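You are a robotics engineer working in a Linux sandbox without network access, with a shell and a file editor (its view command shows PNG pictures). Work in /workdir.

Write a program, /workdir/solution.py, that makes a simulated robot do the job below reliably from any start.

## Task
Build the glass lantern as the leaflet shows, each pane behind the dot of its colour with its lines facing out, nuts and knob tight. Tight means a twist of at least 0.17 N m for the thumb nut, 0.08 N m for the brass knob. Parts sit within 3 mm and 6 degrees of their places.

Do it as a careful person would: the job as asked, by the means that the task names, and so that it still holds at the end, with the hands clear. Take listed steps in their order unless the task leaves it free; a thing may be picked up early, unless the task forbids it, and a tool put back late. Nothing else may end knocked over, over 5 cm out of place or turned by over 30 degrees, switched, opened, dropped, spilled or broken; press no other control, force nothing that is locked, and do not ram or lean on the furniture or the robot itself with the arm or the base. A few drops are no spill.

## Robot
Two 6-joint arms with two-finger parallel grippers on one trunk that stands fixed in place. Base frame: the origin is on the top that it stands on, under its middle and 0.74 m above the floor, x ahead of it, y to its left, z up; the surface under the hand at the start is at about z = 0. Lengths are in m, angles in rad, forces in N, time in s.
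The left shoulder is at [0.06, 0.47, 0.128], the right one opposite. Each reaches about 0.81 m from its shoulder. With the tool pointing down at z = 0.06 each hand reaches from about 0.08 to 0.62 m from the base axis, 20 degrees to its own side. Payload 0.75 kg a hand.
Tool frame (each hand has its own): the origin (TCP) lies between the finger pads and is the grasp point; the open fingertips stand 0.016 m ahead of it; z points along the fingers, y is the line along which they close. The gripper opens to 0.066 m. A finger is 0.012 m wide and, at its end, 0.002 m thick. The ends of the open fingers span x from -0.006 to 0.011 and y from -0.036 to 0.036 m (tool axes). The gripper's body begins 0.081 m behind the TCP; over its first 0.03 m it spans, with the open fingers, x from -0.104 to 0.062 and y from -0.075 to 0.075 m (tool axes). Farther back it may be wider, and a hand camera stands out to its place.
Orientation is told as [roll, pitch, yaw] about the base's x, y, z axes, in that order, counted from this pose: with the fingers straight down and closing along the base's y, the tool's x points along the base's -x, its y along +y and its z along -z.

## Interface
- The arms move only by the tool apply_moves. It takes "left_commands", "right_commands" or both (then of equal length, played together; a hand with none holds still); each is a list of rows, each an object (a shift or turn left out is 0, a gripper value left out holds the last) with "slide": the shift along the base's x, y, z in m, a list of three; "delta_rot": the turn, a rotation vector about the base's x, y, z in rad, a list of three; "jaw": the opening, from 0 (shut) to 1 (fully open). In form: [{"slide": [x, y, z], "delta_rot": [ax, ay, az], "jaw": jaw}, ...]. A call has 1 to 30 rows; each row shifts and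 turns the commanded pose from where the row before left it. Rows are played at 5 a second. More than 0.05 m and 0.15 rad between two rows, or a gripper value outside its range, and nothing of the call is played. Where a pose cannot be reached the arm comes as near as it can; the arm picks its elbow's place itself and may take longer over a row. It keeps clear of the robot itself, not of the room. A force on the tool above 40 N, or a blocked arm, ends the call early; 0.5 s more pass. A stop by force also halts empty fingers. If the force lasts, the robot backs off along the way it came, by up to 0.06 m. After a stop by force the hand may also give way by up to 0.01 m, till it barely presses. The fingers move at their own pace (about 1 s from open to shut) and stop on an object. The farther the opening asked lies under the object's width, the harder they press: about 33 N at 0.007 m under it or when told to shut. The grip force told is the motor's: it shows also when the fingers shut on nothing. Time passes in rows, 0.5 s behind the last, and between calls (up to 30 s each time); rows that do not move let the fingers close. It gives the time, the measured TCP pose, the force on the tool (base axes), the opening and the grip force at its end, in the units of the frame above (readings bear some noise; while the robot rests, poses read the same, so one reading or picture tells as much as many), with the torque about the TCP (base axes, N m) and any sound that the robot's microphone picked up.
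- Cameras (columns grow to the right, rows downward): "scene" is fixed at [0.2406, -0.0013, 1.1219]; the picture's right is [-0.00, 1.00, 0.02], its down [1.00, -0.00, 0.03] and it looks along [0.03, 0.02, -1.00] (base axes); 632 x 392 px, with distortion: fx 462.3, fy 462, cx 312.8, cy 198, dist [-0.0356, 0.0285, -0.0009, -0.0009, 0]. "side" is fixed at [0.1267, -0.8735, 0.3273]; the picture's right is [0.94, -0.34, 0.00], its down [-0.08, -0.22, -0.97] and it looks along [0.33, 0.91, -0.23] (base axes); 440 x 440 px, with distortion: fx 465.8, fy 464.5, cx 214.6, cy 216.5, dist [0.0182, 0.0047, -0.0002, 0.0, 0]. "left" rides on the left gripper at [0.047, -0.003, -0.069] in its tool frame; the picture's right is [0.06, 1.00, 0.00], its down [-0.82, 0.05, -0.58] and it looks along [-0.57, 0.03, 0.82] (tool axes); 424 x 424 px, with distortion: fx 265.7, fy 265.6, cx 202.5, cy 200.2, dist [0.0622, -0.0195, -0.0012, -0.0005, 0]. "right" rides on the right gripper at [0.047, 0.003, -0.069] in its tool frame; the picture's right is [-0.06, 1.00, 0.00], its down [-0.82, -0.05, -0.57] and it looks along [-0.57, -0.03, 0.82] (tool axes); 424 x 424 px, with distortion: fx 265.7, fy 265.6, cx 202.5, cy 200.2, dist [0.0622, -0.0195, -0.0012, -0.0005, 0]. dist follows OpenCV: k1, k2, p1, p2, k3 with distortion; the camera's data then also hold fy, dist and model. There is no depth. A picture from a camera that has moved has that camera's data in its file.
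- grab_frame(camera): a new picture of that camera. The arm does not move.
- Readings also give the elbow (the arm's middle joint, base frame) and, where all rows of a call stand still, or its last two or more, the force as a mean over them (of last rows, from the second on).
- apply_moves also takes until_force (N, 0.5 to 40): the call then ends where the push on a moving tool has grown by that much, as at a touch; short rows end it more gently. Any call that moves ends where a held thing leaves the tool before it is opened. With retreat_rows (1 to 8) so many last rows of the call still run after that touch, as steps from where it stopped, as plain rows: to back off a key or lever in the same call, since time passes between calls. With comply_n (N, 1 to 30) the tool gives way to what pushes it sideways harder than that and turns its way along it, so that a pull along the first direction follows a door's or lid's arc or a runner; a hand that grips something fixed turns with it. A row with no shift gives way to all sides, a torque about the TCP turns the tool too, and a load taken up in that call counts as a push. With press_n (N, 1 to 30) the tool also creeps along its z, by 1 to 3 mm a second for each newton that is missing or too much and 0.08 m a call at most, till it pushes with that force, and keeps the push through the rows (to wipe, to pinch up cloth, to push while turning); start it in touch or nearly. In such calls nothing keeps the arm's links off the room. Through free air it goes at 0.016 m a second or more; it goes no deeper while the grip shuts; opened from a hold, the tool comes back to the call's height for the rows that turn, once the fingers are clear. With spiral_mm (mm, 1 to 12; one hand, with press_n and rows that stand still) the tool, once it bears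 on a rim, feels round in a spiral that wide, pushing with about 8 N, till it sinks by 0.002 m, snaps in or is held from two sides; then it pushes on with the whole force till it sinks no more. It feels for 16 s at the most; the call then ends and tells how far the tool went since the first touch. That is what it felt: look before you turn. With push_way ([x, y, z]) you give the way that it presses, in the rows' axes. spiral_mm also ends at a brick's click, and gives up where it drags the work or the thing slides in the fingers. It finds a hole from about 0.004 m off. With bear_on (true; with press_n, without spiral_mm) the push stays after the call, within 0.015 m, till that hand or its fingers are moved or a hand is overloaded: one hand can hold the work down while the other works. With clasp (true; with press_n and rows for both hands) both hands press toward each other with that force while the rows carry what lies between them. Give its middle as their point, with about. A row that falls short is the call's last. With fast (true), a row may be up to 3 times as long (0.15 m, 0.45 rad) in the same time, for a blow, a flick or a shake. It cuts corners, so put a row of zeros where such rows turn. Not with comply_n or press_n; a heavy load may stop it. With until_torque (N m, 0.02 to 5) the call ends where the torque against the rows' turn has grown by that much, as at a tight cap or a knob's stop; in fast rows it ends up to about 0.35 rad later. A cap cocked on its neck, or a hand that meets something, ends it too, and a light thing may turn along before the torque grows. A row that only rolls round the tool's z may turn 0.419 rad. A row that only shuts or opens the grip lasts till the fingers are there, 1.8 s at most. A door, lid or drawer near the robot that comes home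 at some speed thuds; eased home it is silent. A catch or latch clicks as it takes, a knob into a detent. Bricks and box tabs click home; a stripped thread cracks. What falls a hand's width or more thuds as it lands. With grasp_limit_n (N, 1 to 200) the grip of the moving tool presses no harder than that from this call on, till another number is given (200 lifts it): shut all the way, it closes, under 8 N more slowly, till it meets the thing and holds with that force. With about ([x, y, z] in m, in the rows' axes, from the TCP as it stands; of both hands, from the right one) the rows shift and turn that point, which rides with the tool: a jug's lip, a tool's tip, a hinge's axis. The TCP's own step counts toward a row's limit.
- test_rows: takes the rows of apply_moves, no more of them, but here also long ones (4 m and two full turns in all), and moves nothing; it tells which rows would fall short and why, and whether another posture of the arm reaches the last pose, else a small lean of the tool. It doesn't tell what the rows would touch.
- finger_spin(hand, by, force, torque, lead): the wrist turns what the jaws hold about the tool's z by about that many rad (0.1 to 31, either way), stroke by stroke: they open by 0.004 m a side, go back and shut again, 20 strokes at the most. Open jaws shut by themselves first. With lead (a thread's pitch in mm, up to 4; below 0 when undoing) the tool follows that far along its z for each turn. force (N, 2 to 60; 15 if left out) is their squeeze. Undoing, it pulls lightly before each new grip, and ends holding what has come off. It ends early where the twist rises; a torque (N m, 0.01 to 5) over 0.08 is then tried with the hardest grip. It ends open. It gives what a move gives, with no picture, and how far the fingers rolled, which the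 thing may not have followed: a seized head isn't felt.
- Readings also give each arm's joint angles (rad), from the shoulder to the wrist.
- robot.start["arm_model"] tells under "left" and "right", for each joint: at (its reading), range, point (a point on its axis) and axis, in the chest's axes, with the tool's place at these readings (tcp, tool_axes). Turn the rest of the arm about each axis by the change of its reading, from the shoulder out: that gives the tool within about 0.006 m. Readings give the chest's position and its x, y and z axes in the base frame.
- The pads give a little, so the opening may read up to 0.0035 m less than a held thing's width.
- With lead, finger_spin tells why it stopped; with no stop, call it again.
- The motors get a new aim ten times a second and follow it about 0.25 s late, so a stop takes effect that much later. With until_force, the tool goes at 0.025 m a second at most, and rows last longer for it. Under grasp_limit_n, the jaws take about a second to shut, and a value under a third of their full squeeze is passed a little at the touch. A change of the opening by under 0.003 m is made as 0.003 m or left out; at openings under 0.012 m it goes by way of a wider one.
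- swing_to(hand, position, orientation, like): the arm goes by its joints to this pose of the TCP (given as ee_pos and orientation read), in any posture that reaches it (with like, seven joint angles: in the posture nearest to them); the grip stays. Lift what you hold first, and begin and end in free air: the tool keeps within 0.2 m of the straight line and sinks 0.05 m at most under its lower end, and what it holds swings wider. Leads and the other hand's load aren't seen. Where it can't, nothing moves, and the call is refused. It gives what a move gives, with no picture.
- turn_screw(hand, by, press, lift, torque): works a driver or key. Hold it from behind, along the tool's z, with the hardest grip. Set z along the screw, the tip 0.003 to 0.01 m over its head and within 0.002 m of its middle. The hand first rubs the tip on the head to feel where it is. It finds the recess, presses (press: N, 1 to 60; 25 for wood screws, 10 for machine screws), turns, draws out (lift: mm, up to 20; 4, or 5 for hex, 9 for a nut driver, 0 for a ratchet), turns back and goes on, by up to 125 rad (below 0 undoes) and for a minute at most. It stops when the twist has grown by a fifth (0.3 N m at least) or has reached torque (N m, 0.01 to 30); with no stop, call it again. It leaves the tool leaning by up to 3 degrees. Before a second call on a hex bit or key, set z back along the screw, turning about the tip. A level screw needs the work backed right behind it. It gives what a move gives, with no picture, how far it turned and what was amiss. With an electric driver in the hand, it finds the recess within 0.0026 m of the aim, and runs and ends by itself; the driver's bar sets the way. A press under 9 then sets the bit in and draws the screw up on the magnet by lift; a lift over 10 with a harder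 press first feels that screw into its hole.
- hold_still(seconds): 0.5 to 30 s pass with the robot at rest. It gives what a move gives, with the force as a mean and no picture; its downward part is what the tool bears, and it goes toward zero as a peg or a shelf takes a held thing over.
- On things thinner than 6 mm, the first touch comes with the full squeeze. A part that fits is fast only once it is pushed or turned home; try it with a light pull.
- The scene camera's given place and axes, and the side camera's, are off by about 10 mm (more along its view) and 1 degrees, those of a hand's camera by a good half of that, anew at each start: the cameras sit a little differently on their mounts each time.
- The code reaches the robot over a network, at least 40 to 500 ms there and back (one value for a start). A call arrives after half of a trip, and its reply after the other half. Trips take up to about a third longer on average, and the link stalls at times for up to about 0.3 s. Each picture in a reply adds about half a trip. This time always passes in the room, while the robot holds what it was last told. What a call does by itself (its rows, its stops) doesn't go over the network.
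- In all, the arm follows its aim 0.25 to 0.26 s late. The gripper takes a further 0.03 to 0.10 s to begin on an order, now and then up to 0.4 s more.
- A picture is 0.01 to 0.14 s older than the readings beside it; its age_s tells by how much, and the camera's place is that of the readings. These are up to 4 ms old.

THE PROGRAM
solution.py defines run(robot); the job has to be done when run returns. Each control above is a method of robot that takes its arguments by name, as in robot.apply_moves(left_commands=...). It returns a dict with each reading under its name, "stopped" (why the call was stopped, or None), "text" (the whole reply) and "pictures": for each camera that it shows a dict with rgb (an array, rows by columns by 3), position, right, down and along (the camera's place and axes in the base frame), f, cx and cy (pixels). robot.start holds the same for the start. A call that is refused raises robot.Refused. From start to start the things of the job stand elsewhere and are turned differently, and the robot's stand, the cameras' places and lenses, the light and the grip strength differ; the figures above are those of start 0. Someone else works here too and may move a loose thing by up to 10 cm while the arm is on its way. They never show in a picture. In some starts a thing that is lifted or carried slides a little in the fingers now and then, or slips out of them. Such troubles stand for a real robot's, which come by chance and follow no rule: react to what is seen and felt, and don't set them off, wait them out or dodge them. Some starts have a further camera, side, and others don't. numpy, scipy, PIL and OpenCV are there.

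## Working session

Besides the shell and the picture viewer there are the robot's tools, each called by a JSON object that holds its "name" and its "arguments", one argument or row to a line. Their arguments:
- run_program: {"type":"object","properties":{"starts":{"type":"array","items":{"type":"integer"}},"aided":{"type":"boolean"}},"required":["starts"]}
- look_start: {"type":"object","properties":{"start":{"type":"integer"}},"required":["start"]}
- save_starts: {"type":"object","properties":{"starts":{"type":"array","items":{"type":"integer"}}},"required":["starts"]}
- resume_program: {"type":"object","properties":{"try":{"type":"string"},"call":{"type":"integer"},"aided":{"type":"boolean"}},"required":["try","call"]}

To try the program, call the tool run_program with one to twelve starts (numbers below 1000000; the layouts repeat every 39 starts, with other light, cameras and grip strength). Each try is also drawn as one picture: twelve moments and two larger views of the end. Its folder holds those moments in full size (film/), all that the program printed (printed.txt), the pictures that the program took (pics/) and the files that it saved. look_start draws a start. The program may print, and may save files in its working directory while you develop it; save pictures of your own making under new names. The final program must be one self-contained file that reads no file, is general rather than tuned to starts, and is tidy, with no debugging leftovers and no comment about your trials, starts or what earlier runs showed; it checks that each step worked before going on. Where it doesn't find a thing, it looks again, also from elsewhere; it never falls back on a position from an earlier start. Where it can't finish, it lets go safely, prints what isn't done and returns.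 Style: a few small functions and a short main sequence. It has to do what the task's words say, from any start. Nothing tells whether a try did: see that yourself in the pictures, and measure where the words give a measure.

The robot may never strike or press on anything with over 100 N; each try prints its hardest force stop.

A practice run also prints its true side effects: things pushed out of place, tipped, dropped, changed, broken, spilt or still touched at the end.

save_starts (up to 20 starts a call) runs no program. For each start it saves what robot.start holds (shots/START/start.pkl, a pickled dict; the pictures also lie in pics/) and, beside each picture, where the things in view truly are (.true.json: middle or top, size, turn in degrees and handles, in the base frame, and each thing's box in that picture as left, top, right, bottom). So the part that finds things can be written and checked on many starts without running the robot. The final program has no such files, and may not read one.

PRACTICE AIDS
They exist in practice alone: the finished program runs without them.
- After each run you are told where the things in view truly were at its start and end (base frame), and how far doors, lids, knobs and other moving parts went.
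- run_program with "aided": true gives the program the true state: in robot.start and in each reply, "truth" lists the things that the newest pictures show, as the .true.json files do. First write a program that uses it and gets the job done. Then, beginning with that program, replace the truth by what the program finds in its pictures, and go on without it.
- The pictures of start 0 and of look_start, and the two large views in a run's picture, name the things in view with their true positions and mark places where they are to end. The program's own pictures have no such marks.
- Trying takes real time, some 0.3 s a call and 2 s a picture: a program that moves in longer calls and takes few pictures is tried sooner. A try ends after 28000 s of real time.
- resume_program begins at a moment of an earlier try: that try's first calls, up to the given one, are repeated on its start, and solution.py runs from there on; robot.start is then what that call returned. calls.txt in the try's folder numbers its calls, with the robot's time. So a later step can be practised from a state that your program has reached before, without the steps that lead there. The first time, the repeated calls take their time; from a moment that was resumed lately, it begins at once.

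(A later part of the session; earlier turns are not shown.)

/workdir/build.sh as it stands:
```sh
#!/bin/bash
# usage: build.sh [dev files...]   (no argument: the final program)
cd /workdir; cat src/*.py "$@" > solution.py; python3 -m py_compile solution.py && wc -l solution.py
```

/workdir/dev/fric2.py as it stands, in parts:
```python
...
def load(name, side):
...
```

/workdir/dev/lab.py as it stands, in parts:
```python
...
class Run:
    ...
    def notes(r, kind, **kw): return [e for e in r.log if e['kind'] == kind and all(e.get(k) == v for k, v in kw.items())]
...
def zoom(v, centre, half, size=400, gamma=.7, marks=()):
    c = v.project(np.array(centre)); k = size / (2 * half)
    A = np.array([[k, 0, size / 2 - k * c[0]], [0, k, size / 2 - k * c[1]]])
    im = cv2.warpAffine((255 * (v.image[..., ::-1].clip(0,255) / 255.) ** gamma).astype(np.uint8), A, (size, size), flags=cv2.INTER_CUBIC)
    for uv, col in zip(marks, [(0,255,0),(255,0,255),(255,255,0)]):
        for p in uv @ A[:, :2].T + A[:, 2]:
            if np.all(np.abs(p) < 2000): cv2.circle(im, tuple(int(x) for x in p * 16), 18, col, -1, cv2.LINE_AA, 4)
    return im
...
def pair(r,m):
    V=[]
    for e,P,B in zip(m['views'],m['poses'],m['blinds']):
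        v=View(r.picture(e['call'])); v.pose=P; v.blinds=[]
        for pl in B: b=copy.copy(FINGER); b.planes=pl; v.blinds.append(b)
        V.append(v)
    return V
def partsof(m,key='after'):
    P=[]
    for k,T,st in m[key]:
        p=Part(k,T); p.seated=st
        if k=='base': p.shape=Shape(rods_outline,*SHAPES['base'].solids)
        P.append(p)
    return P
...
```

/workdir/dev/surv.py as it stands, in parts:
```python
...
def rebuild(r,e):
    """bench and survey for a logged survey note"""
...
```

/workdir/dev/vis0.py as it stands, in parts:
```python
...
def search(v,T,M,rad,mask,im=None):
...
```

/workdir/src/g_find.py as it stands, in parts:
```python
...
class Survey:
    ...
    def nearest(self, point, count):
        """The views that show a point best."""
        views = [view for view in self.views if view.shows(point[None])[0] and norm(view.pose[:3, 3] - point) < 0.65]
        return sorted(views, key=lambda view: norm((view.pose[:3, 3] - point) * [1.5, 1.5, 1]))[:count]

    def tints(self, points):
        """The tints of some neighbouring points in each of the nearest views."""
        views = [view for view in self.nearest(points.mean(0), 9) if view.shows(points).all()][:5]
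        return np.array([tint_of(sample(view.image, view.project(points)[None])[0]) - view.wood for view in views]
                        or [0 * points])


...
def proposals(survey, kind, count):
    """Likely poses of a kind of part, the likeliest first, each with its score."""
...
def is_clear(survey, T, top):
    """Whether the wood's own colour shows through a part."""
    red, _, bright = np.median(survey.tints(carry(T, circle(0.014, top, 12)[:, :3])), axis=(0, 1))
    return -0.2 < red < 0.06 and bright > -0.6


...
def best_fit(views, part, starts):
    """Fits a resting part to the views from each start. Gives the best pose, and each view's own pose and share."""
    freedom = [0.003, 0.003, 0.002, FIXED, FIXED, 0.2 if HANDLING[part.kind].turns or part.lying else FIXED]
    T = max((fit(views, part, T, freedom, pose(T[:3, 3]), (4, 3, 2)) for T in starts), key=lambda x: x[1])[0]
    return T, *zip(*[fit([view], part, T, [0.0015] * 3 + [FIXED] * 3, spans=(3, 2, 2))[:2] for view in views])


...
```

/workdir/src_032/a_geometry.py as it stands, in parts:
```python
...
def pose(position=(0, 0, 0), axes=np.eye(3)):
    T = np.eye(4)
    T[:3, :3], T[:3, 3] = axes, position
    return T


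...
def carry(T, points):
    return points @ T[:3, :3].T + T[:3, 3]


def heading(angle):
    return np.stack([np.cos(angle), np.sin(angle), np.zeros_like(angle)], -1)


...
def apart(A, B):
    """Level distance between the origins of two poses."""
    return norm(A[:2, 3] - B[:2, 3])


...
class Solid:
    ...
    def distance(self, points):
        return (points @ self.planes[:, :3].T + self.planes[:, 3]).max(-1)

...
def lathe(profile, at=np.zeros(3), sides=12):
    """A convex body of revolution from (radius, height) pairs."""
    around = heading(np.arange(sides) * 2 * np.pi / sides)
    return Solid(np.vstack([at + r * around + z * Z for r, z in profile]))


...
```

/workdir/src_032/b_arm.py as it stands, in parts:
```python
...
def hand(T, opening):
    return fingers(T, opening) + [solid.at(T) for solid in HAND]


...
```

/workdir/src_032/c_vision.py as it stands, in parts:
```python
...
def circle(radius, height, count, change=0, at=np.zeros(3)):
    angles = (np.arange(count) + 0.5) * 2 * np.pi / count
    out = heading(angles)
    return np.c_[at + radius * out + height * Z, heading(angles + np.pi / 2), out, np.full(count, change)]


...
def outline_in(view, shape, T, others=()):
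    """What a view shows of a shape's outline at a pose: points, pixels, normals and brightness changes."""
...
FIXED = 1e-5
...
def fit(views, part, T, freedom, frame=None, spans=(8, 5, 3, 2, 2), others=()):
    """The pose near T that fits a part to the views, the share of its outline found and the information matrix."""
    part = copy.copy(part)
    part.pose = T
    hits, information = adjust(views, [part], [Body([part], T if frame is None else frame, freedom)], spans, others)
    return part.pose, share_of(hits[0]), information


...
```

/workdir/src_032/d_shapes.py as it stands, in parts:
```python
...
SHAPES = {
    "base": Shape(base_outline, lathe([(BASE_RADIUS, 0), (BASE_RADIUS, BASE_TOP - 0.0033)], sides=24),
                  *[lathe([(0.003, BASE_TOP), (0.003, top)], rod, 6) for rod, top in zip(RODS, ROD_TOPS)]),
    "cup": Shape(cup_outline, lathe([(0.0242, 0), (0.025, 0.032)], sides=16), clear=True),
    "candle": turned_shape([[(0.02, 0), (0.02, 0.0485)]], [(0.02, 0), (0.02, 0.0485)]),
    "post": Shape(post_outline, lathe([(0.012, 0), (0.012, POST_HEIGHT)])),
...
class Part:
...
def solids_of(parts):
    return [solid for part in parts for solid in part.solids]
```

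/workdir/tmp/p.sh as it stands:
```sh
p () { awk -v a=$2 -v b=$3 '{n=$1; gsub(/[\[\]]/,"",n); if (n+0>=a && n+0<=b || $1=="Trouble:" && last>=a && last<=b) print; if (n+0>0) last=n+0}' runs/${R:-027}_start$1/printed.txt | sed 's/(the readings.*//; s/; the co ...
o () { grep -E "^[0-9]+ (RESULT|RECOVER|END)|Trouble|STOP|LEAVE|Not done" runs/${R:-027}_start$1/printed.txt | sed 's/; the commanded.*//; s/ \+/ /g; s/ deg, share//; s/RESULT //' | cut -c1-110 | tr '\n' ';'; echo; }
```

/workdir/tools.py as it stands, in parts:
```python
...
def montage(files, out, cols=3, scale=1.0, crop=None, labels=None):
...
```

```bash
cd /workdir; ./build.sh dev/hooks.py dev/dev.py; cat > tmp/a.py <<'E'
from dev.lab import *
import re
O=pickle.load(open('runs/033_start0/probe.pkl','rb'))
rows=[]
for z,yaw,lean,b,n,T,t in O:
    m=re.search(r"\(row (\d+): ([^;]*); short by ([\d.]+)",t)
    if not m or 'body' not in m[2]: print(z,round(yaw,2),lean,b,t[:90]); continue
    k=int(m[1])-n
    G=pose(-0.008*(k-.5)*heading(b))@T
    P=np.vstack([x.points for x in hand(G,.046)]); rr=norm(P[:,:2],axis=1)
    d=np.min([x.distance(P) for x in (lathe([(0.046, 0), (0.046, 0.05)]), lathe([(0.022, 0), (0.022, 0.6)]))],0); i=d.argmin()
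    rows.append((z,lean,b,yaw,k,norm(G[:2,3]),d[i],P[i,2],*carry(inv(G),P[i])))
for r in sorted(rows): print('z %.2f lean %.1f b %.1f yaw %.2f k %d  r %.3f | gap %.3f at z %.3f tool %.3f %.3f %.3f'%r)
E
./py tmp/a.py
```

```text
2235 solution.py
0.02 0.79 0.5 1.2 left hand would fall short: row 6, 7, 22, 23, 24, 25, 26, 27, 28, 29, 30 (row 6: joint 6 a
0.07 0.79 0.5 1.2 left hand would fall short: row 8, 9, 10, 11, 12, 13, 14, 26, 27, 28, 29, 30 (row 8: joint
0.07 1.57 0.5 0.5 left hand would fall short: row 21, 22, 23, 24, 25, 26, 27, 28, 29, 30 (row 21: joint 6 at
0.15 0.0 0.5 0.5 every row is in reach
0.15 1.57 0.5 0.5 left hand would fall short: row 6, 7, 14, 15, 16, 17, 18, 19, 20, 21, 22, 23, 24, 25, 26, 
0.15 2.36 0.5 0.5 every row is in reach
0.15 3.14 0.5 0.5 every row is in reach
0.15 3.14 0.5 1.2 every row is in reach
0.15 5.5 0.5 0.5 every row is in reach
z 0.02 lean 0.0 b 0.5 yaw 0.00 k 16  r 0.076 | gap -0.008 at z 0.130 tool 0.063 -0.004 -0.110
z 0.02 lean 0.0 b 0.5 yaw 0.79 k 14  r 0.092 | gap 0.002 at z 0.052 tool 0.024 0.042 -0.032
z 0.02 lean 0.0 b 0.5 yaw 1.57 k 13  r 0.100 | gap 0.001 at z 0.132 tool -0.005 0.078 -0.112
z 0.02 lean 0.0 b 0.5 yaw 2.36 k 14  r 0.092 | gap 0.002 at z 0.052 tool -0.024 0.042 -0.032
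z 0.02 lean 0.0 b 0.5 yaw 3.14 k 11  r 0.116 | gap -0.011 at z 0.170 tool -0.105 -0.000 -0.150
z 0.02 lean 0.0 b 0.5 yaw 3.93 k 15  r 0.084 | gap -0.004 at z 0.260 tool -0.045 -0.050 -0.240
z 0.02 lean 0.0 b 0.5 yaw 4.71 k 13  r 0.100 | gap 0.001 at z 0.132 tool 0.005 -0.078 -0.112
z 0.02 lean 0.0 b 0.5 yaw 5.50 k 14  r 0.092 | gap 0.002 at z 0.052 tool 0.024 -0.042 -0.032
z 0.02 lean 0.0 b 1.2 yaw 0.00 k 16  r 0.076 | gap -0.008 at z 0.130 tool 0.063 0.004 -0.110
z 0.02 lean 0.0 b 1.2 yaw 0.79 k 14  r 0.092 | gap 0.002 at z 0.052 tool 0.024 0.042 -0.032
z 0.02 lean 0.0 b 1.2 yaw 1.57 k 13  r 0.100 | gap 0.001 at z 0.132 tool 0.005 0.078 -0.112
z 0.02 lean 0.0 b 1.2 yaw 2.36 k 14  r 0.092 | gap 0.002 at z 0.052 tool -0.024 0.042 -0.032
z 0.02 lean 0.0 b 1.2 yaw 3.14 k 10  r 0.124 | gap -0.002 at z 0.170 tool -0.105 0.000 -0.150
z 0.02 lean 0.0 b 1.2 yaw 3.93 k 14  r 0.092 | gap 0.002 at z 0.052 tool -0.024 -0.042 -0.032
z 0.02 lean 0.0 b 1.2 yaw 4.71 k 13  r 0.100 | gap 0.001 at z 0.132 tool -0.005 -0.078 -0.112
z 0.02 lean 0.0 b 1.2 yaw 5.50 k 14  r 0.092 | gap 0.002 at z 0.052 tool 0.024 -0.042 -0.032
z 0.02 lean 0.5 b 0.5 yaw 0.00 k 19  r 0.052 | gap -0.001 at z 0.009 tool 0.006 0.023 0.016
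z 0.02 lean 0.5 b 0.5 yaw 0.79 k 15  r 0.084 | gap 0.014 at z 0.026 tool 0.009 0.028 0.008
z 0.02 lean 0.5 b 0.5 yaw 1.57 k 14  r 0.092 | gap 0.018 at z 0.017 tool -0.000 0.023 0.016
z 0.02 lean 0.5 b 0.5 yaw 2.36 k 16  r 0.076 | gap 0.006 at z 0.026 tool -0.009 0.028 0.008
z 0.02 lean 0.5 b 0.5 yaw 3.14 k 19  r 0.052 | gap -0.018 at z 0.149 tool -0.105 0.000 -0.090
z 0.02 lean 0.5 b 0.5 yaw 3.93 k 16  r 0.076 | gap 0.006 at z 0.026 tool -0.009 -0.028 0.008
z 0.02 lean 0.5 b 0.5 yaw 4.71 k 14  r 0.092 | gap 0.018 at z 0.017 tool 0.000 -0.023 0.016
z 0.02 lean 0.5 b 0.5 yaw 5.50 k 15  r 0.084 | gap 0.014 at z 0.026 tool 0.009 -0.028 0.008
z 0.02 lean 0.5 b 1.2 yaw 0.00 k 19  r 0.052 | gap 0.000 at z 0.009 tool 0.006 -0.023 0.016
z 0.02 lean 0.5 b 1.2 yaw 1.57 k 14  r 0.092 | gap 0.018 at z 0.026 tool 0.009 0.028 0.008
z 0.02 lean 0.5 b 1.2 yaw 2.36 k 16  r 0.076 | gap 0.006 at z 0.026 tool -0.009 0.028 0.008
z 0.02 lean 0.5 b 1.2 yaw 3.14 k 19  r 0.052 | gap -0.018 at z 0.149 tool -0.105 -0.000 -0.090
z 0.02 lean 0.5 b 1.2 yaw 3.93 k 16  r 0.076 | gap 0.006 at z 0.026 tool -0.009 -0.028 0.008
z 0.02 lean 0.5 b 1.2 yaw 4.71 k 14  r 0.092 | gap 0.018 at z 0.026 tool -0.009 -0.028 0.008
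z 0.02 lean 0.5 b 1.2 yaw 5.50 k 15  r 0.084 | gap 0.013 at z 0.026 tool 0.009 -0.028 0.008
z 0.07 lean 0.0 b 0.5 yaw 0.00 k 18  r 0.060 | gap -0.016 at z 0.180 tool 0.063 0.004 -0.110
z 0.07 lean 0.0 b 0.5 yaw 0.79 k 18  r 0.060 | gap -0.018 at z 0.310 tool 0.045 0.041 -0.240
z 0.07 lean 0.0 b 0.5 yaw 1.57 k 16  r 0.076 | gap -0.016 at z 0.182 tool 0.005 0.078 -0.112
z 0.07 lean 0.0 b 0.5 yaw 2.36 k 18  r 0.060 | gap -0.018 at z 0.310 tool -0.045 0.041 -0.240
z 0.07 lean 0.0 b 0.5 yaw 3.14 k 13  r 0.100 | gap -0.016 at z 0.220 tool -0.105 0.000 -0.150
z 0.07 lean 0.0 b 0.5 yaw 3.93 k 18  r 0.060 | gap -0.018 at z 0.310 tool -0.045 -0.041 -0.240
z 0.07 lean 0.0 b 0.5 yaw 4.71 k 16  r 0.076 | gap -0.016 at z 0.182 tool -0.005 -0.078 -0.112
z 0.07 lean 0.0 b 0.5 yaw 5.50 k 17  r 0.068 | gap -0.018 at z 0.310 tool 0.045 -0.050 -0.240
z 0.07 lean 0.0 b 1.2 yaw 0.00 k 17  r 0.068 | gap -0.015 at z 0.180 tool 0.063 -0.004 -0.110
z 0.07 lean 0.0 b 1.2 yaw 0.79 k 17  r 0.068 | gap -0.018 at z 0.310 tool 0.045 0.050 -0.240
z 0.07 lean 0.0 b 1.2 yaw 1.57 k 15  r 0.084 | gap -0.014 at z 0.182 tool 0.005 0.078 -0.112
z 0.07 lean 0.0 b 1.2 yaw 2.36 k 15  r 0.084 | gap -0.004 at z 0.310 tool -0.045 0.050 -0.240
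z 0.07 lean 0.0 b 1.2 yaw 3.14 k 12  r 0.108 | gap -0.018 at z 0.220 tool -0.105 0.000 -0.150
z 0.07 lean 0.0 b 1.2 yaw 3.93 k 17  r 0.068 | gap -0.018 at z 0.310 tool -0.045 -0.050 -0.240
z 0.07 lean 0.0 b 1.2 yaw 4.71 k 15  r 0.084 | gap -0.014 at z 0.182 tool -0.005 -0.078 -0.112
z 0.07 lean 0.0 b 1.2 yaw 5.50 k 17  r 0.068 | gap -0.018 at z 0.310 tool 0.045 -0.050 -0.240
z 0.07 lean 0.5 b 0.5 yaw 0.00 k 23  r 0.020 | gap -0.016 at z 0.158 tool 0.063 0.004 -0.066
z 0.07 lean 0.5 b 0.5 yaw 0.79 k 18  r 0.060 | gap 0.012 at z 0.062 tool -0.007 0.023 0.016
z 0.07 lean 0.5 b 0.5 yaw 2.36 k 19  r 0.052 | gap 0.006 at z 0.076 tool -0.009 0.028 0.008
z 0.07 lean 0.5 b 0.5 yaw 3.14 k 22  r 0.028 | gap -0.014 at z 0.252 tool -0.105 -0.000 -0.150
z 0.07 lean 0.5 b 0.5 yaw 3.93 k 19  r 0.052 | gap 0.006 at z 0.076 tool -0.009 -0.028 0.008
z 0.07 lean 0.5 b 0.5 yaw 4.71 k 17  r 0.068 | gap 0.017 at z 0.178 tool 0.005 -0.078 -0.081
z 0.07 lean 0.5 b 0.5 yaw 5.50 k 18  r 0.060 | gap 0.012 at z 0.062 tool -0.007 -0.023 0.016
z 0.07 lean 0.5 b 1.2 yaw 0.00 k 23  r 0.020 | gap -0.016 at z 0.158 tool 0.063 -0.004 -0.066
z 0.07 lean 0.5 b 1.2 yaw 1.57 k 17  r 0.068 | gap 0.016 at z 0.178 tool 0.005 0.078 -0.081
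z 0.07 lean 0.5 b 1.2 yaw 2.36 k 19  r 0.052 | gap 0.007 at z 0.076 tool -0.009 0.028 0.008
z 0.07 lean 0.5 b 1.2 yaw 3.14 k 22  r 0.028 | gap -0.014 at z 0.252 tool -0.105 -0.000 -0.150
z 0.07 lean 0.5 b 1.2 yaw 3.93 k 19  r 0.052 | gap 0.007 at z 0.076 tool -0.009 -0.028 0.008
z 0.07 lean 0.5 b 1.2 yaw 4.71 k 17  r 0.068 | gap 0.016 at z 0.178 tool -0.005 -0.078 -0.081
z 0.07 lean 0.5 b 1.2 yaw 5.50 k 18  r 0.060 | gap 0.012 at z 0.062 tool -0.006 -0.023 0.016
z 0.15 lean 0.0 b 0.5 yaw 0.00 k 22  r 0.028 | gap -0.017 at z 0.260 tool 0.030 -0.004 -0.110
z 0.15 lean 0.0 b 0.5 yaw 0.79 k 20  r 0.044 | gap -0.019 at z 0.198 tool 0.030 0.033 -0.048
z 0.15 lean 0.0 b 0.5 yaw 1.57 k 19  r 0.052 | gap -0.019 at z 0.390 tool 0.000 0.050 -0.240
z 0.15 lean 0.0 b 0.5 yaw 2.36 k 21  r 0.036 | gap -0.021 at z 0.214 tool -0.026 0.025 -0.065
z 0.15 lean 0.0 b 0.5 yaw 3.14 k 17  r 0.068 | gap 0.002 at z 0.390 tool -0.045 -0.005 -0.240
z 0.15 lean 0.0 b 0.5 yaw 3.93 k 20  r 0.044 | gap -0.019 at z 0.198 tool -0.030 -0.033 -0.048
z 0.15 lean 0.0 b 0.5 yaw 4.71 k 20  r 0.044 | gap -0.015 at z 0.390 tool -0.000 -0.050 -0.240
z 0.15 lean 0.0 b 0.5 yaw 5.50 k 23  r 0.020 | gap -0.012 at z 0.152 tool 0.013 -0.024 -0.002
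z 0.15 lean 0.0 b 1.2 yaw 0.00 k 22  r 0.028 | gap -0.017 at z 0.260 tool 0.030 0.004 -0.110
z 0.15 lean 0.0 b 1.2 yaw 0.79 k 17  r 0.068 | gap -0.018 at z 0.390 tool 0.045 0.050 -0.240
z 0.15 lean 0.0 b 1.2 yaw 1.57 k 18  r 0.060 | gap -0.011 at z 0.231 tool -0.004 0.051 -0.081
z 0.15 lean 0.0 b 1.2 yaw 2.36 k 14  r 0.092 | gap 0.003 at z 0.390 tool -0.045 0.050 -0.240
z 0.15 lean 0.0 b 1.2 yaw 3.14 k 22  r 0.028 | gap -0.019 at z 0.300 tool -0.030 0.000 -0.150
z 0.15 lean 0.0 b 1.2 yaw 3.93 k 17  r 0.068 | gap -0.018 at z 0.390 tool -0.045 -0.050 -0.240
z 0.15 lean 0.0 b 1.2 yaw 4.71 k 18  r 0.060 | gap -0.011 at z 0.231 tool 0.004 -0.051 -0.081
z 0.15 lean 0.0 b 1.2 yaw 5.50 k 19  r 0.052 | gap -0.017 at z 0.262 tool 0.033 -0.039 -0.112
z 0.15 lean 0.5 b 0.5 yaw 0.79 k 22  r 0.028 | gap -0.012 at z 0.174 tool 0.017 0.024 -0.011
z 0.15 lean 0.5 b 0.5 yaw 3.93 k 23  r 0.020 | gap -0.017 at z 0.183 tool -0.020 -0.024 -0.021
z 0.15 lean 0.5 b 0.5 yaw 4.71 k 21  r 0.036 | gap -0.013 at z 0.258 tool 0.005 -0.078 -0.081
z 0.15 lean 0.5 b 1.2 yaw 0.00 k 23  r 0.020 | gap -0.016 at z 0.238 tool 0.063 -0.004 -0.066
z 0.15 lean 0.5 b 1.2 yaw 1.57 k 21  r 0.036 | gap -0.014 at z 0.258 tool 0.005 0.078 -0.081
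z 0.15 lean 0.5 b 1.2 yaw 2.36 k 22  r 0.028 | gap -0.012 at z 0.164 tool -0.013 0.024 -0.002
z 0.15 lean 0.5 b 1.2 yaw 3.93 k 20  r 0.044 | gap 0.000 at z 0.156 tool -0.009 -0.028 0.008
z 0.15 lean 0.5 b 1.2 yaw 4.71 k 20  r 0.044 | gap -0.006 at z 0.258 tool 0.005 -0.078 -0.081
z 0.15 lean 0.5 b 1.2 yaw 5.50 k 26  r 0.004 | gap -0.020 at z 0.230 tool 0.024 -0.025 -0.073
```

```bash
cd /workdir; . tmp/p.sh; export R=032; W=170 p 112 100 440 | grep -E "STOCK|LANE|SHIFT|LANTERN|STUDIED|Trouble"; cat > tmp/a.py <<'E'
from dev.surv import *
r=Run('032_start112')
E=r.notes('survey'); T0=[T for k,T,c in E[3]['found'] if k=='cup'][0]; print(T0[:3,3])
ims=[];labs=[]
for e in E[1:4]:
    b,S=rebuild(r,e)
    P=proposals(S,'cup',40)
    near=[(i,round(float(sc),2),round(apart(T,T0),3)) for i,(sc,T) in enumerate(P) if apart(T,T0)<.02]
    V=S.nearest(carry(T0,.032*Z),4); T,poses,sh=best_fit(V,Part('cup',T0),[T0])
    print(e['call'],near,np.round(sh,2),is_clear(S,T,.032),np.median(S.tints(carry(T, circle(0.014, .032, 12)[:, :3])), axis=(0, 1)))
    for v,p in zip(V,poses): ims.append(zoom(v,carry(T0,.02*Z),60,300,marks=[outline_in(v,SHAPES['cup'],p)[1]])); labs.append(str(e['call']))
montage(ims,'tmp/m1.png',4,labels=labs)
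E
./py tmp/a.py
```

```text
 103 LANTERN -0.3 -0.2 1.1 0 0 0.3 4s
103 STOCK complete 156s ring(527,427,14) cap(392,-203,1) candle(389,-328,2) cup(199,-10,0) nut(239,350,10) nut(238,401,13) nut(239,282,14) knob(584,-216,2)
103 LANE [0.366 0.022] [0.319 0.002] [ 0.272 -0.018] over 0.122 -> 0.034 room 0.005
123 SHIFTED cup [ 0.199 -0.01 ] [ 0.272 -0.443]
139 LANE [ 0.302 -0.017] [ 0.287 -0.018] [ 0.272 -0.018] over 0.057 -> 0.034 room 0.005
156 LANE [ 0.276 -0.026] [ 0.27 -0.021] [ 0.264 -0.02 ] over 0.035 -> 0.029 room -0.000
173 LANE [ 0.276 -0.025] [ 0.27 -0.021] [ 0.264 -0.02 ] over 0.035 -> 0.029 room -0.000
190 LANE [ 0.276 -0.025] [ 0.272 -0.023] [ 0.268 -0.02 ] over 0.035 -> 0.031 room 0.000
220 STUDIED [ 0.2751 -0.0247] 51 ['blue', 'purple', 'red', 'orange', 'yellow', 'green']
 287 LANTERN -0.1 0.2 0.3 0 0 0.1 2s
287 STOCK {'cup': -1} 53s ring(526,427,13) cap(391,-203,1) candle(388,-327,2) nut(238,401,12) nut(238,283,14) nut(238,351,13) knob(584,-216,2)
Trouble: no cup was found
 359 LANTERN -0.3 0.1 0.4 0 0 0 1s
359 STOCK {'cup': -1} 36s ring(527,426,13) cap(392,-203,1) candle(388,-327,2) nut(239,282,13) nut(238,351,14) nut(238,401,14) knob(584,-216,2)
Trouble: no cup was found
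 431 LANTERN 0.4 -0.2 0 0 0 0 1s
431 STOCK complete 37s ring(527,427,13) cap(392,-203,1) candle(388,-327,2) cup(272,-442,2) nut(238,350,13) nut(238,283,15) nut(238,401,14) knob(584,-216,3)
[ 0.272  -0.4427  0.0024]
287 [(1, 0.25, np.float64(0.002))] [0.28 0.38 0.33 0.36] True [-0.0674 -0.1239 -0.0984]
359 [(3, 0.23, np.float64(0.001))] [0.37 0.2  0.31 0.37] True [-0.0641 -0.1227 -0.0888]
431 [(1, 0.28, np.float64(0.001))] [0.25 0.47 0.43 0.32] True [-0.0729 -0.1265 -0.0949]
```

View /workdir/tmp/m1.png

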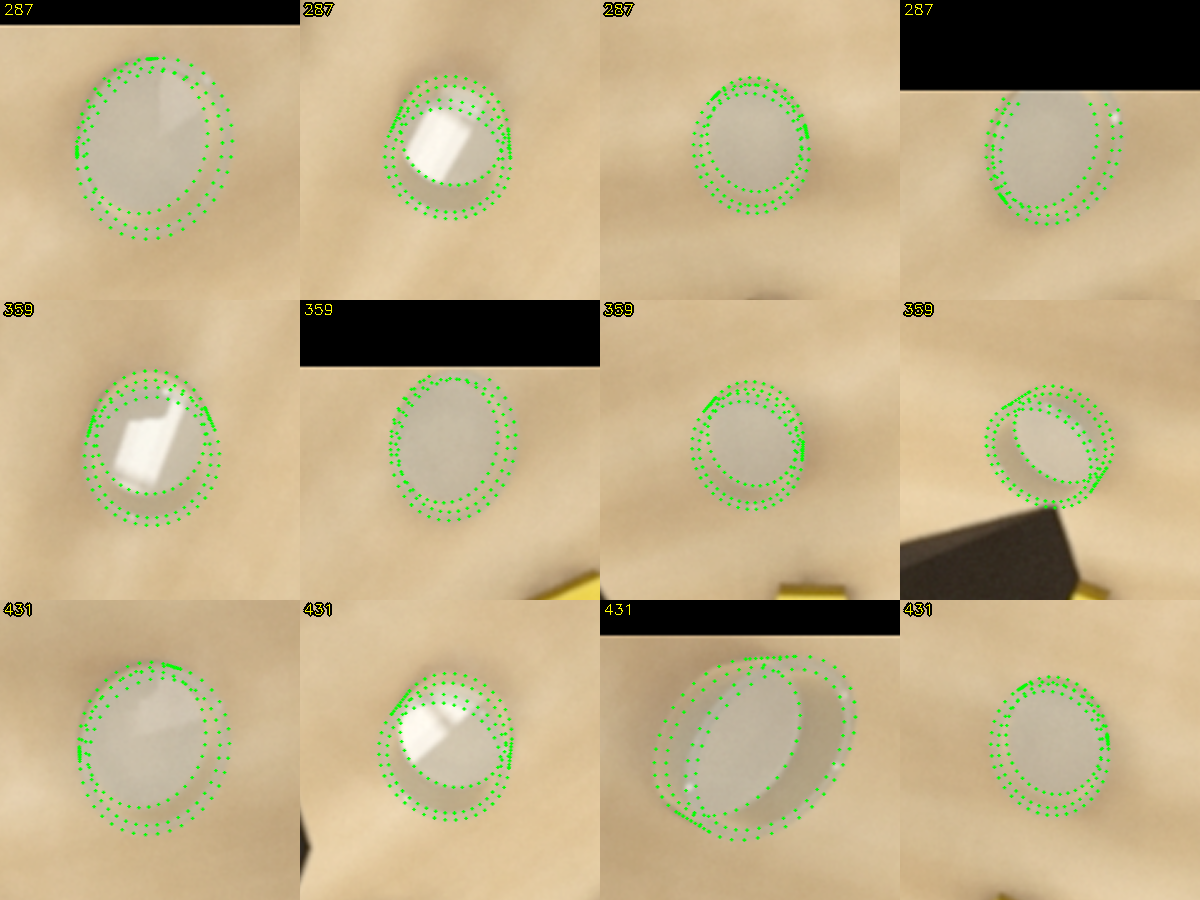

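```bash
cd /workdir; for s in 113 114 116 117 119 120 144; do echo "== $s"; awk '/---- knob/{k=1} k&&/TIGHT|grip|RESULT/' runs/032_start$s/printed.txt | tail -7 | sed 's/ \+/ /g; s/opening //' | cut -c1-150; done; echo; grep -h "TIGHT True" runs/032_start*/printed.txt | grep "push 0" | sed 's/ \+/ /g' | cut -c1-140
```

```text
== 113
 1845 grip knob 0.0237 off -0.5 -0.2 1.8 h -0.0
 1854 TIGHT False push 14 did 1.59/5.13 moved -0.1 -1.4 -8.1 w 21.6 M 7 4 3 0 6 3 6 4
 1869 grip knob 0.0237 off 0.7 0.2 1.7 h -0.5
 1873 TIGHT False push 15 did 0.39/5.11 moved -0.5 -1.3 -9.0 w 21.8 M 19 18 14
 1887 grip knob 0.0237 off -1.0 0.3 1.1 h -0.5
 1889 TIGHT True push 15 did 0.18/5.51 moved -1.6 -1.8 -9.1 w 21.6 M 31
1894 RESULT knob [ 0.3 0.5 -0.7] 0.0 deg, share 0.63
== 114
 1604 grip knob 0.0237 off 0.5 0.8 -1.7 h 1.8
 1630 TIGHT False push 11 did 5.00/5.10 moved -1.2 0.4 -1.4 w 23.7 M 6 4 9 8 7 7 11 7 8 8 5 8 5 5 6 4 5 5 8 3 9 9 7 8 7
 1639 grip knob 0.0235 off -0.3 0.7 -1.3 h 0.9
 1666 TIGHT False push 11 did 5.20/5.20 moved -0.4 -0.3 -1.3 w 23.8 M 5 5 6 5 5 6 8 7 8 7 4 5 9 7 3 6 1 6 4 6 6 8 5 6 10 2
 1682 grip knob 0.0237 off 0.4 -0.2 1.4 h -0.1
 1695 TIGHT True push 11 did 1.98/5.11 moved -1.3 -1.2 -0.4 w 23.7 M 0 8 5 7 3 9 5 14 16 21 20 29
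1700 RESULT knob [-0.1 -0.5 -0.5] 0.0 deg, share 0.81
== 116
 1724 grip knob 0.0238 off -0.5 0.2 1.7 h 1.8
 1750 TIGHT False push 11 did 5.00/5.11 moved 0.3 -0.9 -1.9 w 23.8 M 6 2 -1 4 2 4 3 5 8 7 -1 5 4 9 5 8 4 7 4 8 4 7 4 7 5
 1777 grip knob 0.0238 off -0.0 0.3 2.6 h 0.9
 1804 TIGHT False push 11 did 5.19/5.23 moved 0.1 -0.9 -2.2 w 23.8 M 10 2 8 5 6 7 8 7 6 6 12 6 12 6 1 7 8 6 4 3 4 7 5 5 8 6
 1819 grip knob 0.0238 off -0.8 0.5 2.0 h 0.2
 1833 TIGHT True push 11 did 2.18/5.14 moved 1.8 0.3 -1.2 w 23.8 M 10 6 5 7 9 4 7 5 14 20 18 19 26
1838 RESULT knob [ 0.1 0.2 -0.3] 0.0 deg, share 0.84
== 117
 1540 grip knob 0.0241 off 0.7 -0.6 0.5 h 1.4
 1566 TIGHT False push 11 did 5.00/5.12 moved -0.3 0.2 -2.0 w 23.8 M 5 2 4 4 4 5 2 5 9 5 5 6 3 6 6 1 3 0 4 0 5 2 6 8 4
 1574 grip knob 0.0238 off 0.5 -0.4 0.7 h 0.8
 1601 TIGHT False push 11 did 5.20/5.24 moved 0.1 0.2 -3.4 w 23.8 M 4 5 6 5 5 7 6 5 6 2 4 5 9 5 4 5 6 7 6 6 4 7 1 4 7 5
 1613 grip knob 0.0238 off 0.1 -0.8 1.5 h -0.1
 1624 TIGHT True push 11 did 1.78/5.13 moved -0.1 -0.0 -7.4 w 22.4 M 4 6 5 1 6 11 9 17 18 24
1629 RESULT knob [ 0. -0.3 -0.5] 0.0 deg, share 0.83
== 119
 1665 grip knob 0.0238 off -0.5 -0.1 2.4 h 3.1
 1694 grip knob 0.0238 off -0.5 0.3 1.7 h 2.3
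 1708 grip knob 0.0239 off 0.1 0.2 -0.9 h 1.3
 1734 TIGHT False push 11 did 5.00/5.11 moved -0.2 -1.1 -1.7 w 23.9 M 4 4 3 6 7 5 1 4 5 6 7 5 3 8 3 4 6 6 5 8 5 5 4 8 5
 1749 grip knob 0.0239 off -0.1 0.3 1.3 h 0.8
 1762 TIGHT True push 11 did 1.98/5.22 moved -0.1 -1.2 -1.3 w 23.9 M 6 4 7 6 5 4 3 13 15 22 20 27
1767 RESULT knob [-0.1 -0.3 -0.3] 0.0 deg, share 0.78
== 120
 1589 grip knob 0.0240 off -0.9 0.2 -0.5 h 3.2
 1600 grip knob 0.0240 off -1.0 0.2 -0.3 h 2.4
 1611 grip knob 0.0240 off -0.0 -0.0 1.7 h 1.4
 1637 TIGHT False push 11 did 5.00/5.11 moved -0.5 -0.1 -3.9 w 24.0 M 5 1 7 3 8 6 6 6 6 6 7 3 8 6 7 2 5 7 3 0 4 6 5 2 3
 1649 grip knob 0.0238 off -0.7 -0.3 -0.5 h 0.9
 1662 TIGHT True push 11 did 1.99/5.24 moved -0.1 -0.2 -6.5 w 23.8 M 3 0 6 2 7 6 11 16 17 15 20 16
1667 RESULT knob [ 0.3 -0.2 -0.3] 0.0 deg, share 0.78
== 144
 1445 grip knob 0.0236 off -1.0 0.9 -1.5 h 3.1
 1456 grip knob 0.0238 off -0.6 0.8 -2.9 h 2.3
 1476 grip knob 0.0236 off -0.6 0.5 -0.5 h 0.9
 1502 TIGHT False push 11 did 4.99/5.11 moved -0.0 -0.8 -2.4 w 23.6 M 2 8 3 4 9 8 3 3 6 6 9 5 10 5 5 10 5 3 3 4 4 6 7 4 5
 1521 grip knob 0.0238 off 0.3 -0.1 -0.1 h 0.5
 1532 TIGHT True push 11 did 1.78/5.22 moved 0.2 -0.9 -0.8 w 23.8 M 4 7 8 5 9 3 11 15 21 28
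1537 RESULT knob [ 0.1 -0.4 -0.5] 0.0 deg, share 0.65

 1381 TIGHT True push 0 did 0.48/4.81 moved -2.2 -0.5 -0.2 w 22.9 M 24 29 34 24
 1902 TIGHT True push 0 did 1.48/5.53 moved 1.7 -1.6 -0.1 w 23.4 M 10 9 10 9 13 22 25 36 31 28
 1137 TIGHT True push 0 did 4.48/4.84 moved -1.7 0.1 -0.4 w 22.5 M 4 5 5 4 6 4 7 7 6 5 9 7 8 6 6 9 3 6 6 10 16 24 31 41
 1373 TIGHT True push 0 did 1.17/4.79 moved -0.4 -0.6 0.2 w 22.5 M 8 9 7 13 18 24 25 38
 1624 TIGHT True push 0 did 5.08/5.52 moved -1.5 1.5 -0.5 w 22.5 M 5 10 10 9 13 8 4 9 5 4 10 4 6 9 5 5 4 10 6 3 3 9 9 16 20 23 32 41
 1077 TIGHT True push 0 did 0.57/4.78 moved -0.4 0.5 0.0 w 22.2 M 13 17 22 31 39
 1263 TIGHT True push 0 did 5.27/5.54 moved -1.0 0.3 -0.8 w 22.4 M 11 8 7 7 7 6 5 8 3 2 5 1 4 5 0 5 4 5 4 6 7 4 7 9 15 23 36 45
 1457 TIGHT True push 0 did 0.66/4.81 moved 0.6 -0.8 0.1 w 22.2 M 5 19 24 34 47
 1226 TIGHT True push 0 did 3.08/3.19 moved -0.6 -0.8 -0.1 w 22.2 M 1 12 4 1 10 6 7 9 7 5 8 10 8 19 22 33 39
 1381 TIGHT True push 0 did 0.57/5.50 moved 0.9 -0.3 -0.1 w 22.4 M 13 18 28 34 47
 1546 TIGHT True push 0 did 0.58/5.52 moved 0.1 -0.2 0.1 w 22.4 M 9 27 26 45
 985 TIGHT True push 0 did 0.47/5.56 moved 1.7 0.1 -0.1 w 22.7 M 20 26 31 40
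 1179 TIGHT True push 0 did 0.47/5.50 moved 0.6 -0.2 0.0 w 22.4 M 14 20 27 40
 1423 TIGHT True push 0 did 0.27/4.98 moved -0.3 0.2 0.0 w 22.4 M 24 41
 1272 TIGHT True push 0 did 0.87/5.55 moved -0.4 0.2 0.1 w 22.3 M 7 9 18 26 31 43
 1033 TIGHT True push 0 did 0.57/4.85 moved 0.5 -0.6 -0.3 w 22.3 M 12 21 30 42
 1222 TIGHT True push 0 did 0.67/5.53 moved 0.8 -0.1 -0.2 w 22.5 M 14 11 24 32 47
 1454 TIGHT True push 0 did 0.57/5.53 moved -0.3 1.0 -0.1 w 22.5 M 9 28 36 41
 988 TIGHT True push 0 did 0.98/5.53 moved 0.7 0.1 -0.1 w 22.8 M 5 15 9 15 24 29 38
 1196 TIGHT True push 0 did 0.77/5.49 moved 0.8 0.7 0.2 w 23.5 M 11 19 32 36 35 30
 1448 TIGHT True push 0 did 0.36/5.18 moved -1.4 0.6 0.1 w 22.6 M -4 41
 975 TIGHT True push 0 did 0.56/5.51 moved 0.3 -0.0 -0.0 w 22.2 M 15 19 25 35 48
 1192 TIGHT True push 0 did 0.37/5.52 moved -0.2 0.2 -0.1 w 22.2 M 22 32 39
 987 TIGHT True push 0 did 2.87/5.56 moved -0.1 0.6 -0.5 w 22.3 M 7 8 11 6 8 8 10 7 7 10 6 13 16 19 25 35 44
 1182 TIGHT True push 0 did 2.96/4.00 moved -0.3 -0.2 -0.4 w 22.7 M 3 8 9 4 6 8 8 7 8 7 8 7 19 23 30 36 42
 1348 TIGHT True push 0 did 0.46/5.55 moved 0.6 0.3 0.0 w 22.3 M 15 25 27 37
```

```bash
cd /workdir; awk '/---- knob/{k=1} k&&/TIGHT|grip|RESULT|roll/' runs/032_start113/printed.txt | sed 's/ \+/ /g; s/opening //' | cut -c1-170; for s in 99 101 104 108 111; do echo "== $s"; awk '/---- knob/{k=1} k&&/TIGHT/' runs/030_start$s/printed.txt | tail -3 | sed 's/ \+/ /g; s/opening //' | cut -c1-150; done; cat > tmp/a.py <<'E'
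from dev.lab import *
r=Run('032_start113')
for c in list(range(1843,1856))+list(range(1867,1875))+list(range(1886,1892)):
    n,kw,q=r.replies[c]
    if n=='apply_moves':
        side='right' if 'right_commands' in kw else 'left'
        print(c,side,len(kw[side+'_commands']),np.array(q[side+'_ee_pos'])*1e3,q[side+'_ft_force'],q[side+'_wrist_torque'][2],q[side+'_gripper_width'],q[side+'_finger_force'])
E
./py tmp/a.py
```

```text
 1670 grip knob 0.0239 off 0.7 -0.2 2.2 
 1694 roll 5.02 did 5.01 moved [-2.6 -0.5 -1.4] torque 0.06 [-1.3 1. 7.4] 0.0241
 1704 grip knob 0.0237 off -0.0 -0.1 0.7 h 5.2
 1706 roll 5.51 did 5.50 moved [-0.3 -0. -0.9] torque 0.08 [-2.9 -7.4 0.5] 0.0237
 1714 grip knob 0.0237 off 0.0 -0.0 -1.9 h 3.7
 1716 roll 5.11 did 5.11 moved [-0.4 -0.1 -1. ] torque 0.01 [-0.5 -0.5 6.8] 0.0237
 1724 grip knob 0.0237 off -0.6 0.0 1.0 h 3.8
 1726 roll 5.11 did 5.11 moved [-0.9 0.6 -0.8] torque 0.07 [-0.8 -1.9 4.4] 0.0237
 1740 grip knob 0.0237 off -0.9 -0.5 0.1 h 2.3
 1742 roll 5.12 did 5.12 moved [-0.1 -0.4 -1. ] torque 0.07 [ -2.4 -13. -0.3] 0.0237
 1756 grip knob 0.0237 off -1.5 0.1 -0.4 h 1.6
 1782 TIGHT False push 11 did 5.00/5.11 moved 0.9 -1.9 -1.8 w 23.7 M 5 3 7 7 4 11 7 8 7 6 3 8 6 1 8 4 7 4 3 3 6 6 5 10 6
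 1790 grip knob 0.0237 off 1.2 -0.8 -0.4 h 0.3
 1817 TIGHT False push 11 did 5.21/5.22 moved -1.0 0.2 -2.2 w 23.7 M 5 5 8 5 7 10 4 6 3 5 7 8 6 6 4 6 6 5 1 4 10 6 6 7 7 10
 1845 grip knob 0.0237 off -0.5 -0.2 1.8 h -0.0
 1854 TIGHT False push 14 did 1.59/5.13 moved -0.1 -1.4 -8.1 w 21.6 M 7 4 3 0 6 3 6 4
 1869 grip knob 0.0237 off 0.7 0.2 1.7 h -0.5
 1873 TIGHT False push 15 did 0.39/5.11 moved -0.5 -1.3 -9.0 w 21.8 M 19 18 14
 1887 grip knob 0.0237 off -1.0 0.3 1.1 h -0.5
 1889 TIGHT True push 15 did 0.18/5.51 moved -1.6 -1.8 -9.1 w 21.6 M 31
1894 RESULT knob [ 0.3 0.5 -0.7] 0.0 deg, share 0.63
== 99
 1469 TIGHT False push 11 did 5.00/5.11 moved -0.8 -0.5 -1.6 w 23.8 M 8 5 5 4 8 5 2 7 4 6 8 5 5 4 4 7 3 7 9 7 7 5 6 8 6
 1505 TIGHT False push 11 did 5.20/5.22 moved -0.6 -0.2 -1.0 w 23.8 M 6 2 10 4 5 10 2 2 1 4 4 10 6 8 4 6 10 8 8 4 5 4 4 3 6 4
 1524 TIGHT True push 11 did 1.78/5.12 moved -0.6 -0.4 -1.5 w 23.8 M 8 4 -1 1 7 9 10 17 19 25
== 101
 1524 TIGHT False push 11 did 5.00/5.11 moved 0.3 -2.1 -3.3 w 23.6 M 9 7 6 6 9 7 8 5 3 6 6 7 4 5 4 2 4 3 8 8 2 2 7 9 6
 1561 TIGHT False push 11 did 5.20/5.23 moved -0.6 0.1 -1.7 w 24.0 M 3 10 7 5 4 7 0 7 2 9 8 4 7 4 6 5 4 8 9 6 9 8 6 8 6 5
 1583 TIGHT True push 11 did 1.78/5.14 moved 0.3 -0.8 -1.7 w 23.6 M 6 7 2 5 12 8 14 18 19 19 30
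== 104
 1708 TIGHT False push 11 did 4.99/5.10 moved -0.8 0.5 -2.7 w 23.8 M 2 4 10 7 0 6 2 5 3 5 3 8 5 3 5 7 4 8 10 2 3 6 3 3 4
 1747 TIGHT False push 11 did 5.19/5.22 moved 0.9 -0.9 -1.6 w 23.6 M 4 5 4 5 7 3 8 8 6 6 0 2 2 7 6 4 3 5 1 5 9 0 3 7 2 2
 1768 TIGHT True push 11 did 1.88/5.14 moved 0.3 -0.5 -2.2 w 23.6 M 4 4 5 3 4 8 9 13 20 20 29
== 108
 1886 TIGHT False push 11 did 5.01/5.09 moved -1.0 -0.3 -2.4 w 23.8 M 0 8 5 -1 1 5 2 7 8 5 0 4 6 2 4 0 1 8 4 8 7 3 3 7 3
 1928 TIGHT False push 11 did 5.20/5.19 moved 0.6 -1.2 -2.0 w 23.4 M 3 7 3 5 5 1 8 6 3 5 6 6 6 5 3 7 3 3 7 4 4 5 5 6 4 7
 1954 TIGHT True push 11 did 1.68/5.09 moved 0.7 0.0 -0.7 w 23.8 M 4 6 3 6 2 12 15 20 16 34
== 111
 1888 TIGHT False push 11 did 5.01/5.10 moved -0.7 -0.1 -1.2 w 23.8 M 5 1 3 6 3 7 4 7 4 4 4 5 2 4 6 4 8 4 7 5 10 9 8 1 3
 1908 TIGHT True push 11 did 1.68/5.19 moved -0.2 -0.5 -0.4 w 23.8 M 6 5 5 3 7 7 14 21 20 29
1845 right 1 [209.8 -33.9 186.5] [-1.2, -5.5, 1.5] 0.02 0.0237 26.9
1846 right 3 [209.9 -34.2 186. ] [5.2, 16.5, 28.2] -0.03 0.0237 27.0
1847 right 5 [209.4 -34.6 184.2] [2.7, 3.5, 18.1] 0.07 0.0235 27.6
1848 right 5 [209.3 -34.6 184. ] [3.0, 9.4, 23.1] 0.04 0.0235 26.7
1849 right 5 [209.3 -34.6 183.7] [1.2, 5.1, 20.0] 0.03 0.0235 27.3
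1850 right 5 [209.3 -34.4 183.4] [4.6, 14.4, 25.5] 0.0 0.0239 26.8
1851 right 5 [209.3 -34.5 183.1] [1.6, 3.2, 18.8] 0.06 0.0237 26.9
1852 right 5 [209.3 -34.6 182.9] [5.5, 15.1, 25.4] 0.03 0.0239 26.9
1853 right 5 [209.3 -34.6 182.4] [4.6, 12.5, 21.4] 0.06 0.0239 27.0
1854 right 5 [209.7 -35.3 178.4] [4.2, 11.6, 18.2] 0.04 0.0216 27.3
1855 right 2 [209.7 -35.3 178.1] [1.4, -1.2, 1.1] -0.02 0.0214 26.3
1869 right 1 [210.7 -34.6 186.3] [-0.5, 4.5, 8.1] -0.03 0.0237 26.8
1870 right 3 [210.8 -34.7 186.1] [4.7, 15.5, 32.4] -0.05 0.0237 27.1
1871 right 5 [210.2 -35.1 183.1] [0.6, 0.8, 20.1] 0.19 0.0239 27.2
1872 right 4 [210.1 -35.3 182.6] [4.5, 12.5, 26.1] 0.18 0.0239 26.8
1873 right 4 [210.2 -35.9 177.3] [2.8, 5.6, 19.0] 0.14 0.0218 27.6
1874 right 2 [210.3 -35.7 177.3] [-1.3, -4.0, 0.0] -0.06 0.0218 27.6
1887 right 1 [209.8 -35.9 186.9] [3.6, 11.9, 6.1] 0.01 0.0237 27.1
1888 right 3 [208.9 -36.9 183. ] [4.8, 13.5, 25.4] -0.01 0.0239 27.3
1889 right 5 [208.2 -37.7 177.8] [2.1, 4.3, 20.9] 0.31 0.0216 27.1
1890 right 2 [208.1 -37.7 177.8] [2.5, 6.5, 0.3] 0.0 0.0216 27.2
1891 right 1 [208.2 -37.6 177.8] [-2.0, -3.3, -2.2] 0.03 0.0386 0.2
```

```bash
cd /workdir; grep -H -E "RESULT (cup|candle|cap)" runs/032_start*/printed.txt | sed 's/runs\/032_start//; s/\/printed.txt:[0-9]*//; s/ \+/ /g; s/0.0 deg, share//; s/RESULT//' | paste - - - | cut -c1-170; . tmp/p.sh; export R=032;  awk '/---- cup/{k=1} /---- post 1/{k=0} k&&/ M |LINED|RESULT/' runs/032_start117/printed.txt | sed 's/ \+/ /g; s/| base.*//' | cut -c1-120; cat > tmp/a.py <<'E'
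from dev.lab import *
import os
for d in sorted(glob.glob('runs/032_start*')):
    if not os.path.exists(d+'/log.pkl'): continue
    r=Run(os.path.basename(d)); out={'cup':[],'candle':[]}
    for m in r.notes('match',tag='leave'):
        if m['what'] not in ('post','pane'): continue
        P=partsof(m); V=pair(r,m)
        for k in out:
            p=[q for q in P if q.kind==k][0]; T,sh,_=fit(V,p,p.pose,[.003,.003,.001,FIXED,FIXED,FIXED],others=solids_of(q for q in P if q is not p and q.kind!='cup'))
            if sh>.4: out[k].append((inv(P[0].pose)@T)[:2,3]*1e3)
    print(d[-3:],*['%s first %s last %s n %d'%(k,np.median(v[:5],0).round(1),np.median(v[-5:],0).round(1),len(v)) for k,v in out.items() if v])
E
./py tmp/a.py
```

```text
112  cup [ 0.7 -0. 1. ]  0.57	112  candle [0.9 1.5 0.9]  0.76	113  cup [-0.1 0.8 -0.6]  0.59
113  candle [ 0.9 -0.5 0.4]  0.77	113  cap [ 0.3 0.1 -0.7]  0.72	114  cup [-0.6 0.7 -0.5]  0.73
114  candle [-0. -0.5 0.7]  0.76	114  cap [-0.2 -0.7 -0.8]  0.86	116  cup [-0.2 0.2 -0.5]  0.69
116  candle [ 0.5 0.9 -0.2]  0.83	116  cap [ 0.7 -0.1 -0.8]  0.94	117  cup [-0.2 -0.7 -0.5]  0.84
117  candle [ 1.2 1.5 -0.1]  0.92	117  cap [ 0.3 -1. -0.8]  0.86	118  cup [ 0.9 -0.2 -0.8]  0.70
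118  candle [ 1.1 0.5 -0. ]  0.88	119  cup [-0.4 -0.6 0.9]  0.68	119  candle [-0.6 -0.4 0.7]  0.78
119  cap [-0.5 -0.8 -0.5]  0.92	120  cup [-0. -0.5 -0.6]  0.74	120  candle [-1.1 -0.2 0.2]  0.91
120  cap [ 0.2 -0.6 -0.2]  0.87	121  cup [-0.4 0. -0.3]  0.76	121  candle [0.3 0. 0. ]  0.81
144  cup [ 0.7 -0.8 -0.5]  0.69	144  candle [-0.5 -0.5 -0. ]  0.80	144  cap [-1. -0.1 -0.3]  0.85
 227 M hover 0.64/244 L 0.82/586 off -1.0 -0.6 133.0 0.0 tilt -0.4 0.4 | part -0.3 0.1 0.0 
 227 M hover 0.63/244 L 0.83/587 off -1.0 -0.6 133.0 0.0 tilt -0.4 0.4 | part 0.0 0.0 -0.0 
 231 M line_up 0.81/240 L 0.84/448 off -0.5 -1.6 9.4 0.0 tilt 0.3 -0.0 | part -0.1 0.0 0.1 
 234 M line_up 0.79/242 L 0.82/447 off -0.8 0.0 8.0 0.0 tilt 0.1 -0.1 | part 0.0 0.1 -0.0 
 234 LINED probe [0. 0.] off [-0.78 0.05 2.95] turn 0.0 tilt [ 0.1 -0.1] [0.8 2.8 4.5]
 237 M lower 0.85/240 L 0.79/422 off -0.5 -0.7 -0.4 0.0 tilt 0.1 0.2 | part -0.1 -0.1 -0.1 
 241 M leave 0.84/277 L 0.88/525 off -0.2 -0.7 -0.5 0.0 tilt 0.0 0.0 | part -0.9 0.0 -0.1 
241 RESULT cup [-0.2 -0.7 -0.5] 0.0 deg, share 0.84
 256 M hover 0.75/96 L 0.90/601 off -1.1 2.2 126.7 0.0 tilt 0.0 0.1 | part -0.1 0.3 -0.2 
 259 M line_up 0.76/92 L 0.90/455 off -1.7 -1.3 31.5 0.0 tilt -1.0 -0.3 | part 0.0 -1.1 0.7 
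 262 M line_up 0.73/94 L 0.91/456 off -0.4 0.7 31.2 0.0 tilt -0.7 0.2 | part -0.0 -0.6 0.1 
 262 LINED probe [0. 0.] off [-0.42 0.69 4.68] turn 0.0 tilt [-0.7 0.2] [0.7 1.8 4.2]
 265 M lower 0.81/56 L 0.89/453 off -0.5 0.6 16.9 0.0 tilt -0.9 0.3 | part -0.0 -0.0 -0.1 
 268 M lower 0.91/47 L 0.87/433 off 1.4 -0.5 0.3 0.0 tilt -0.7 0.1 | part -0.2 -0.8 0.2 
 276 M centre 0.84/47 L 0.86/439 off 0.0 0.8 2.9 0.0 tilt 0.7 0.1 | part -0.0 0.5 -0.2 
 280 M leave 0.92/76 L 0.91/595 off 1.2 1.5 -0.1 0.0 tilt -0.0 0.0 | part -0.4 1.4 -0.2 
280 RESULT candle [ 1.2 1.5 -0.1] 0.0 deg, share 0.92
112 cup first [1.5 0.1] last [ 0.8 -0.2] n 12 candle first [2.2 0.8] last [1.7 0.1] n 12
113 cup first [0.  0.6] last [-0.1  0.8] n 12 candle first [ 1. -1.] last [1.1 0.4] n 12
114 cup first [-0.2  1.2] last [-0.5  1.3] n 12 candle first [0.2 0. ] last [ 0.2 -0.2] n 12
116 cup first [ 0.2 -0.1] last [0.2 0.2] n 12 candle first [ 0.2 -0. ] last [1.  0.5] n 12
117 cup first [-0.8  0.8] last [-0.9  1.3] n 12 candle first [-1.8  0.8] last [-1.5  0.8] n 12
118 cup first [-0.5  0.4] last [-0.7  1. ] n 14 candle first [0.5 1.1] last [0.1 1.5] n 14
119 cup first [ 0.2 -0.5] last [ 0.2 -0.4] n 12 candle first [ 0.  -0.7] last [ 0.2 -1. ] n 12
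120 cup first [-0.2 -0. ] last [-0.2  0.2] n 12 candle first [-0.6 -1.3] last [-0.7 -1.1] n 12
144 cup first [ 0.7 -0.8] last [ 0.6 -0.8] n 11 candle first [-1.1 -0.7] last [-0.2 -0.5] n 12
```

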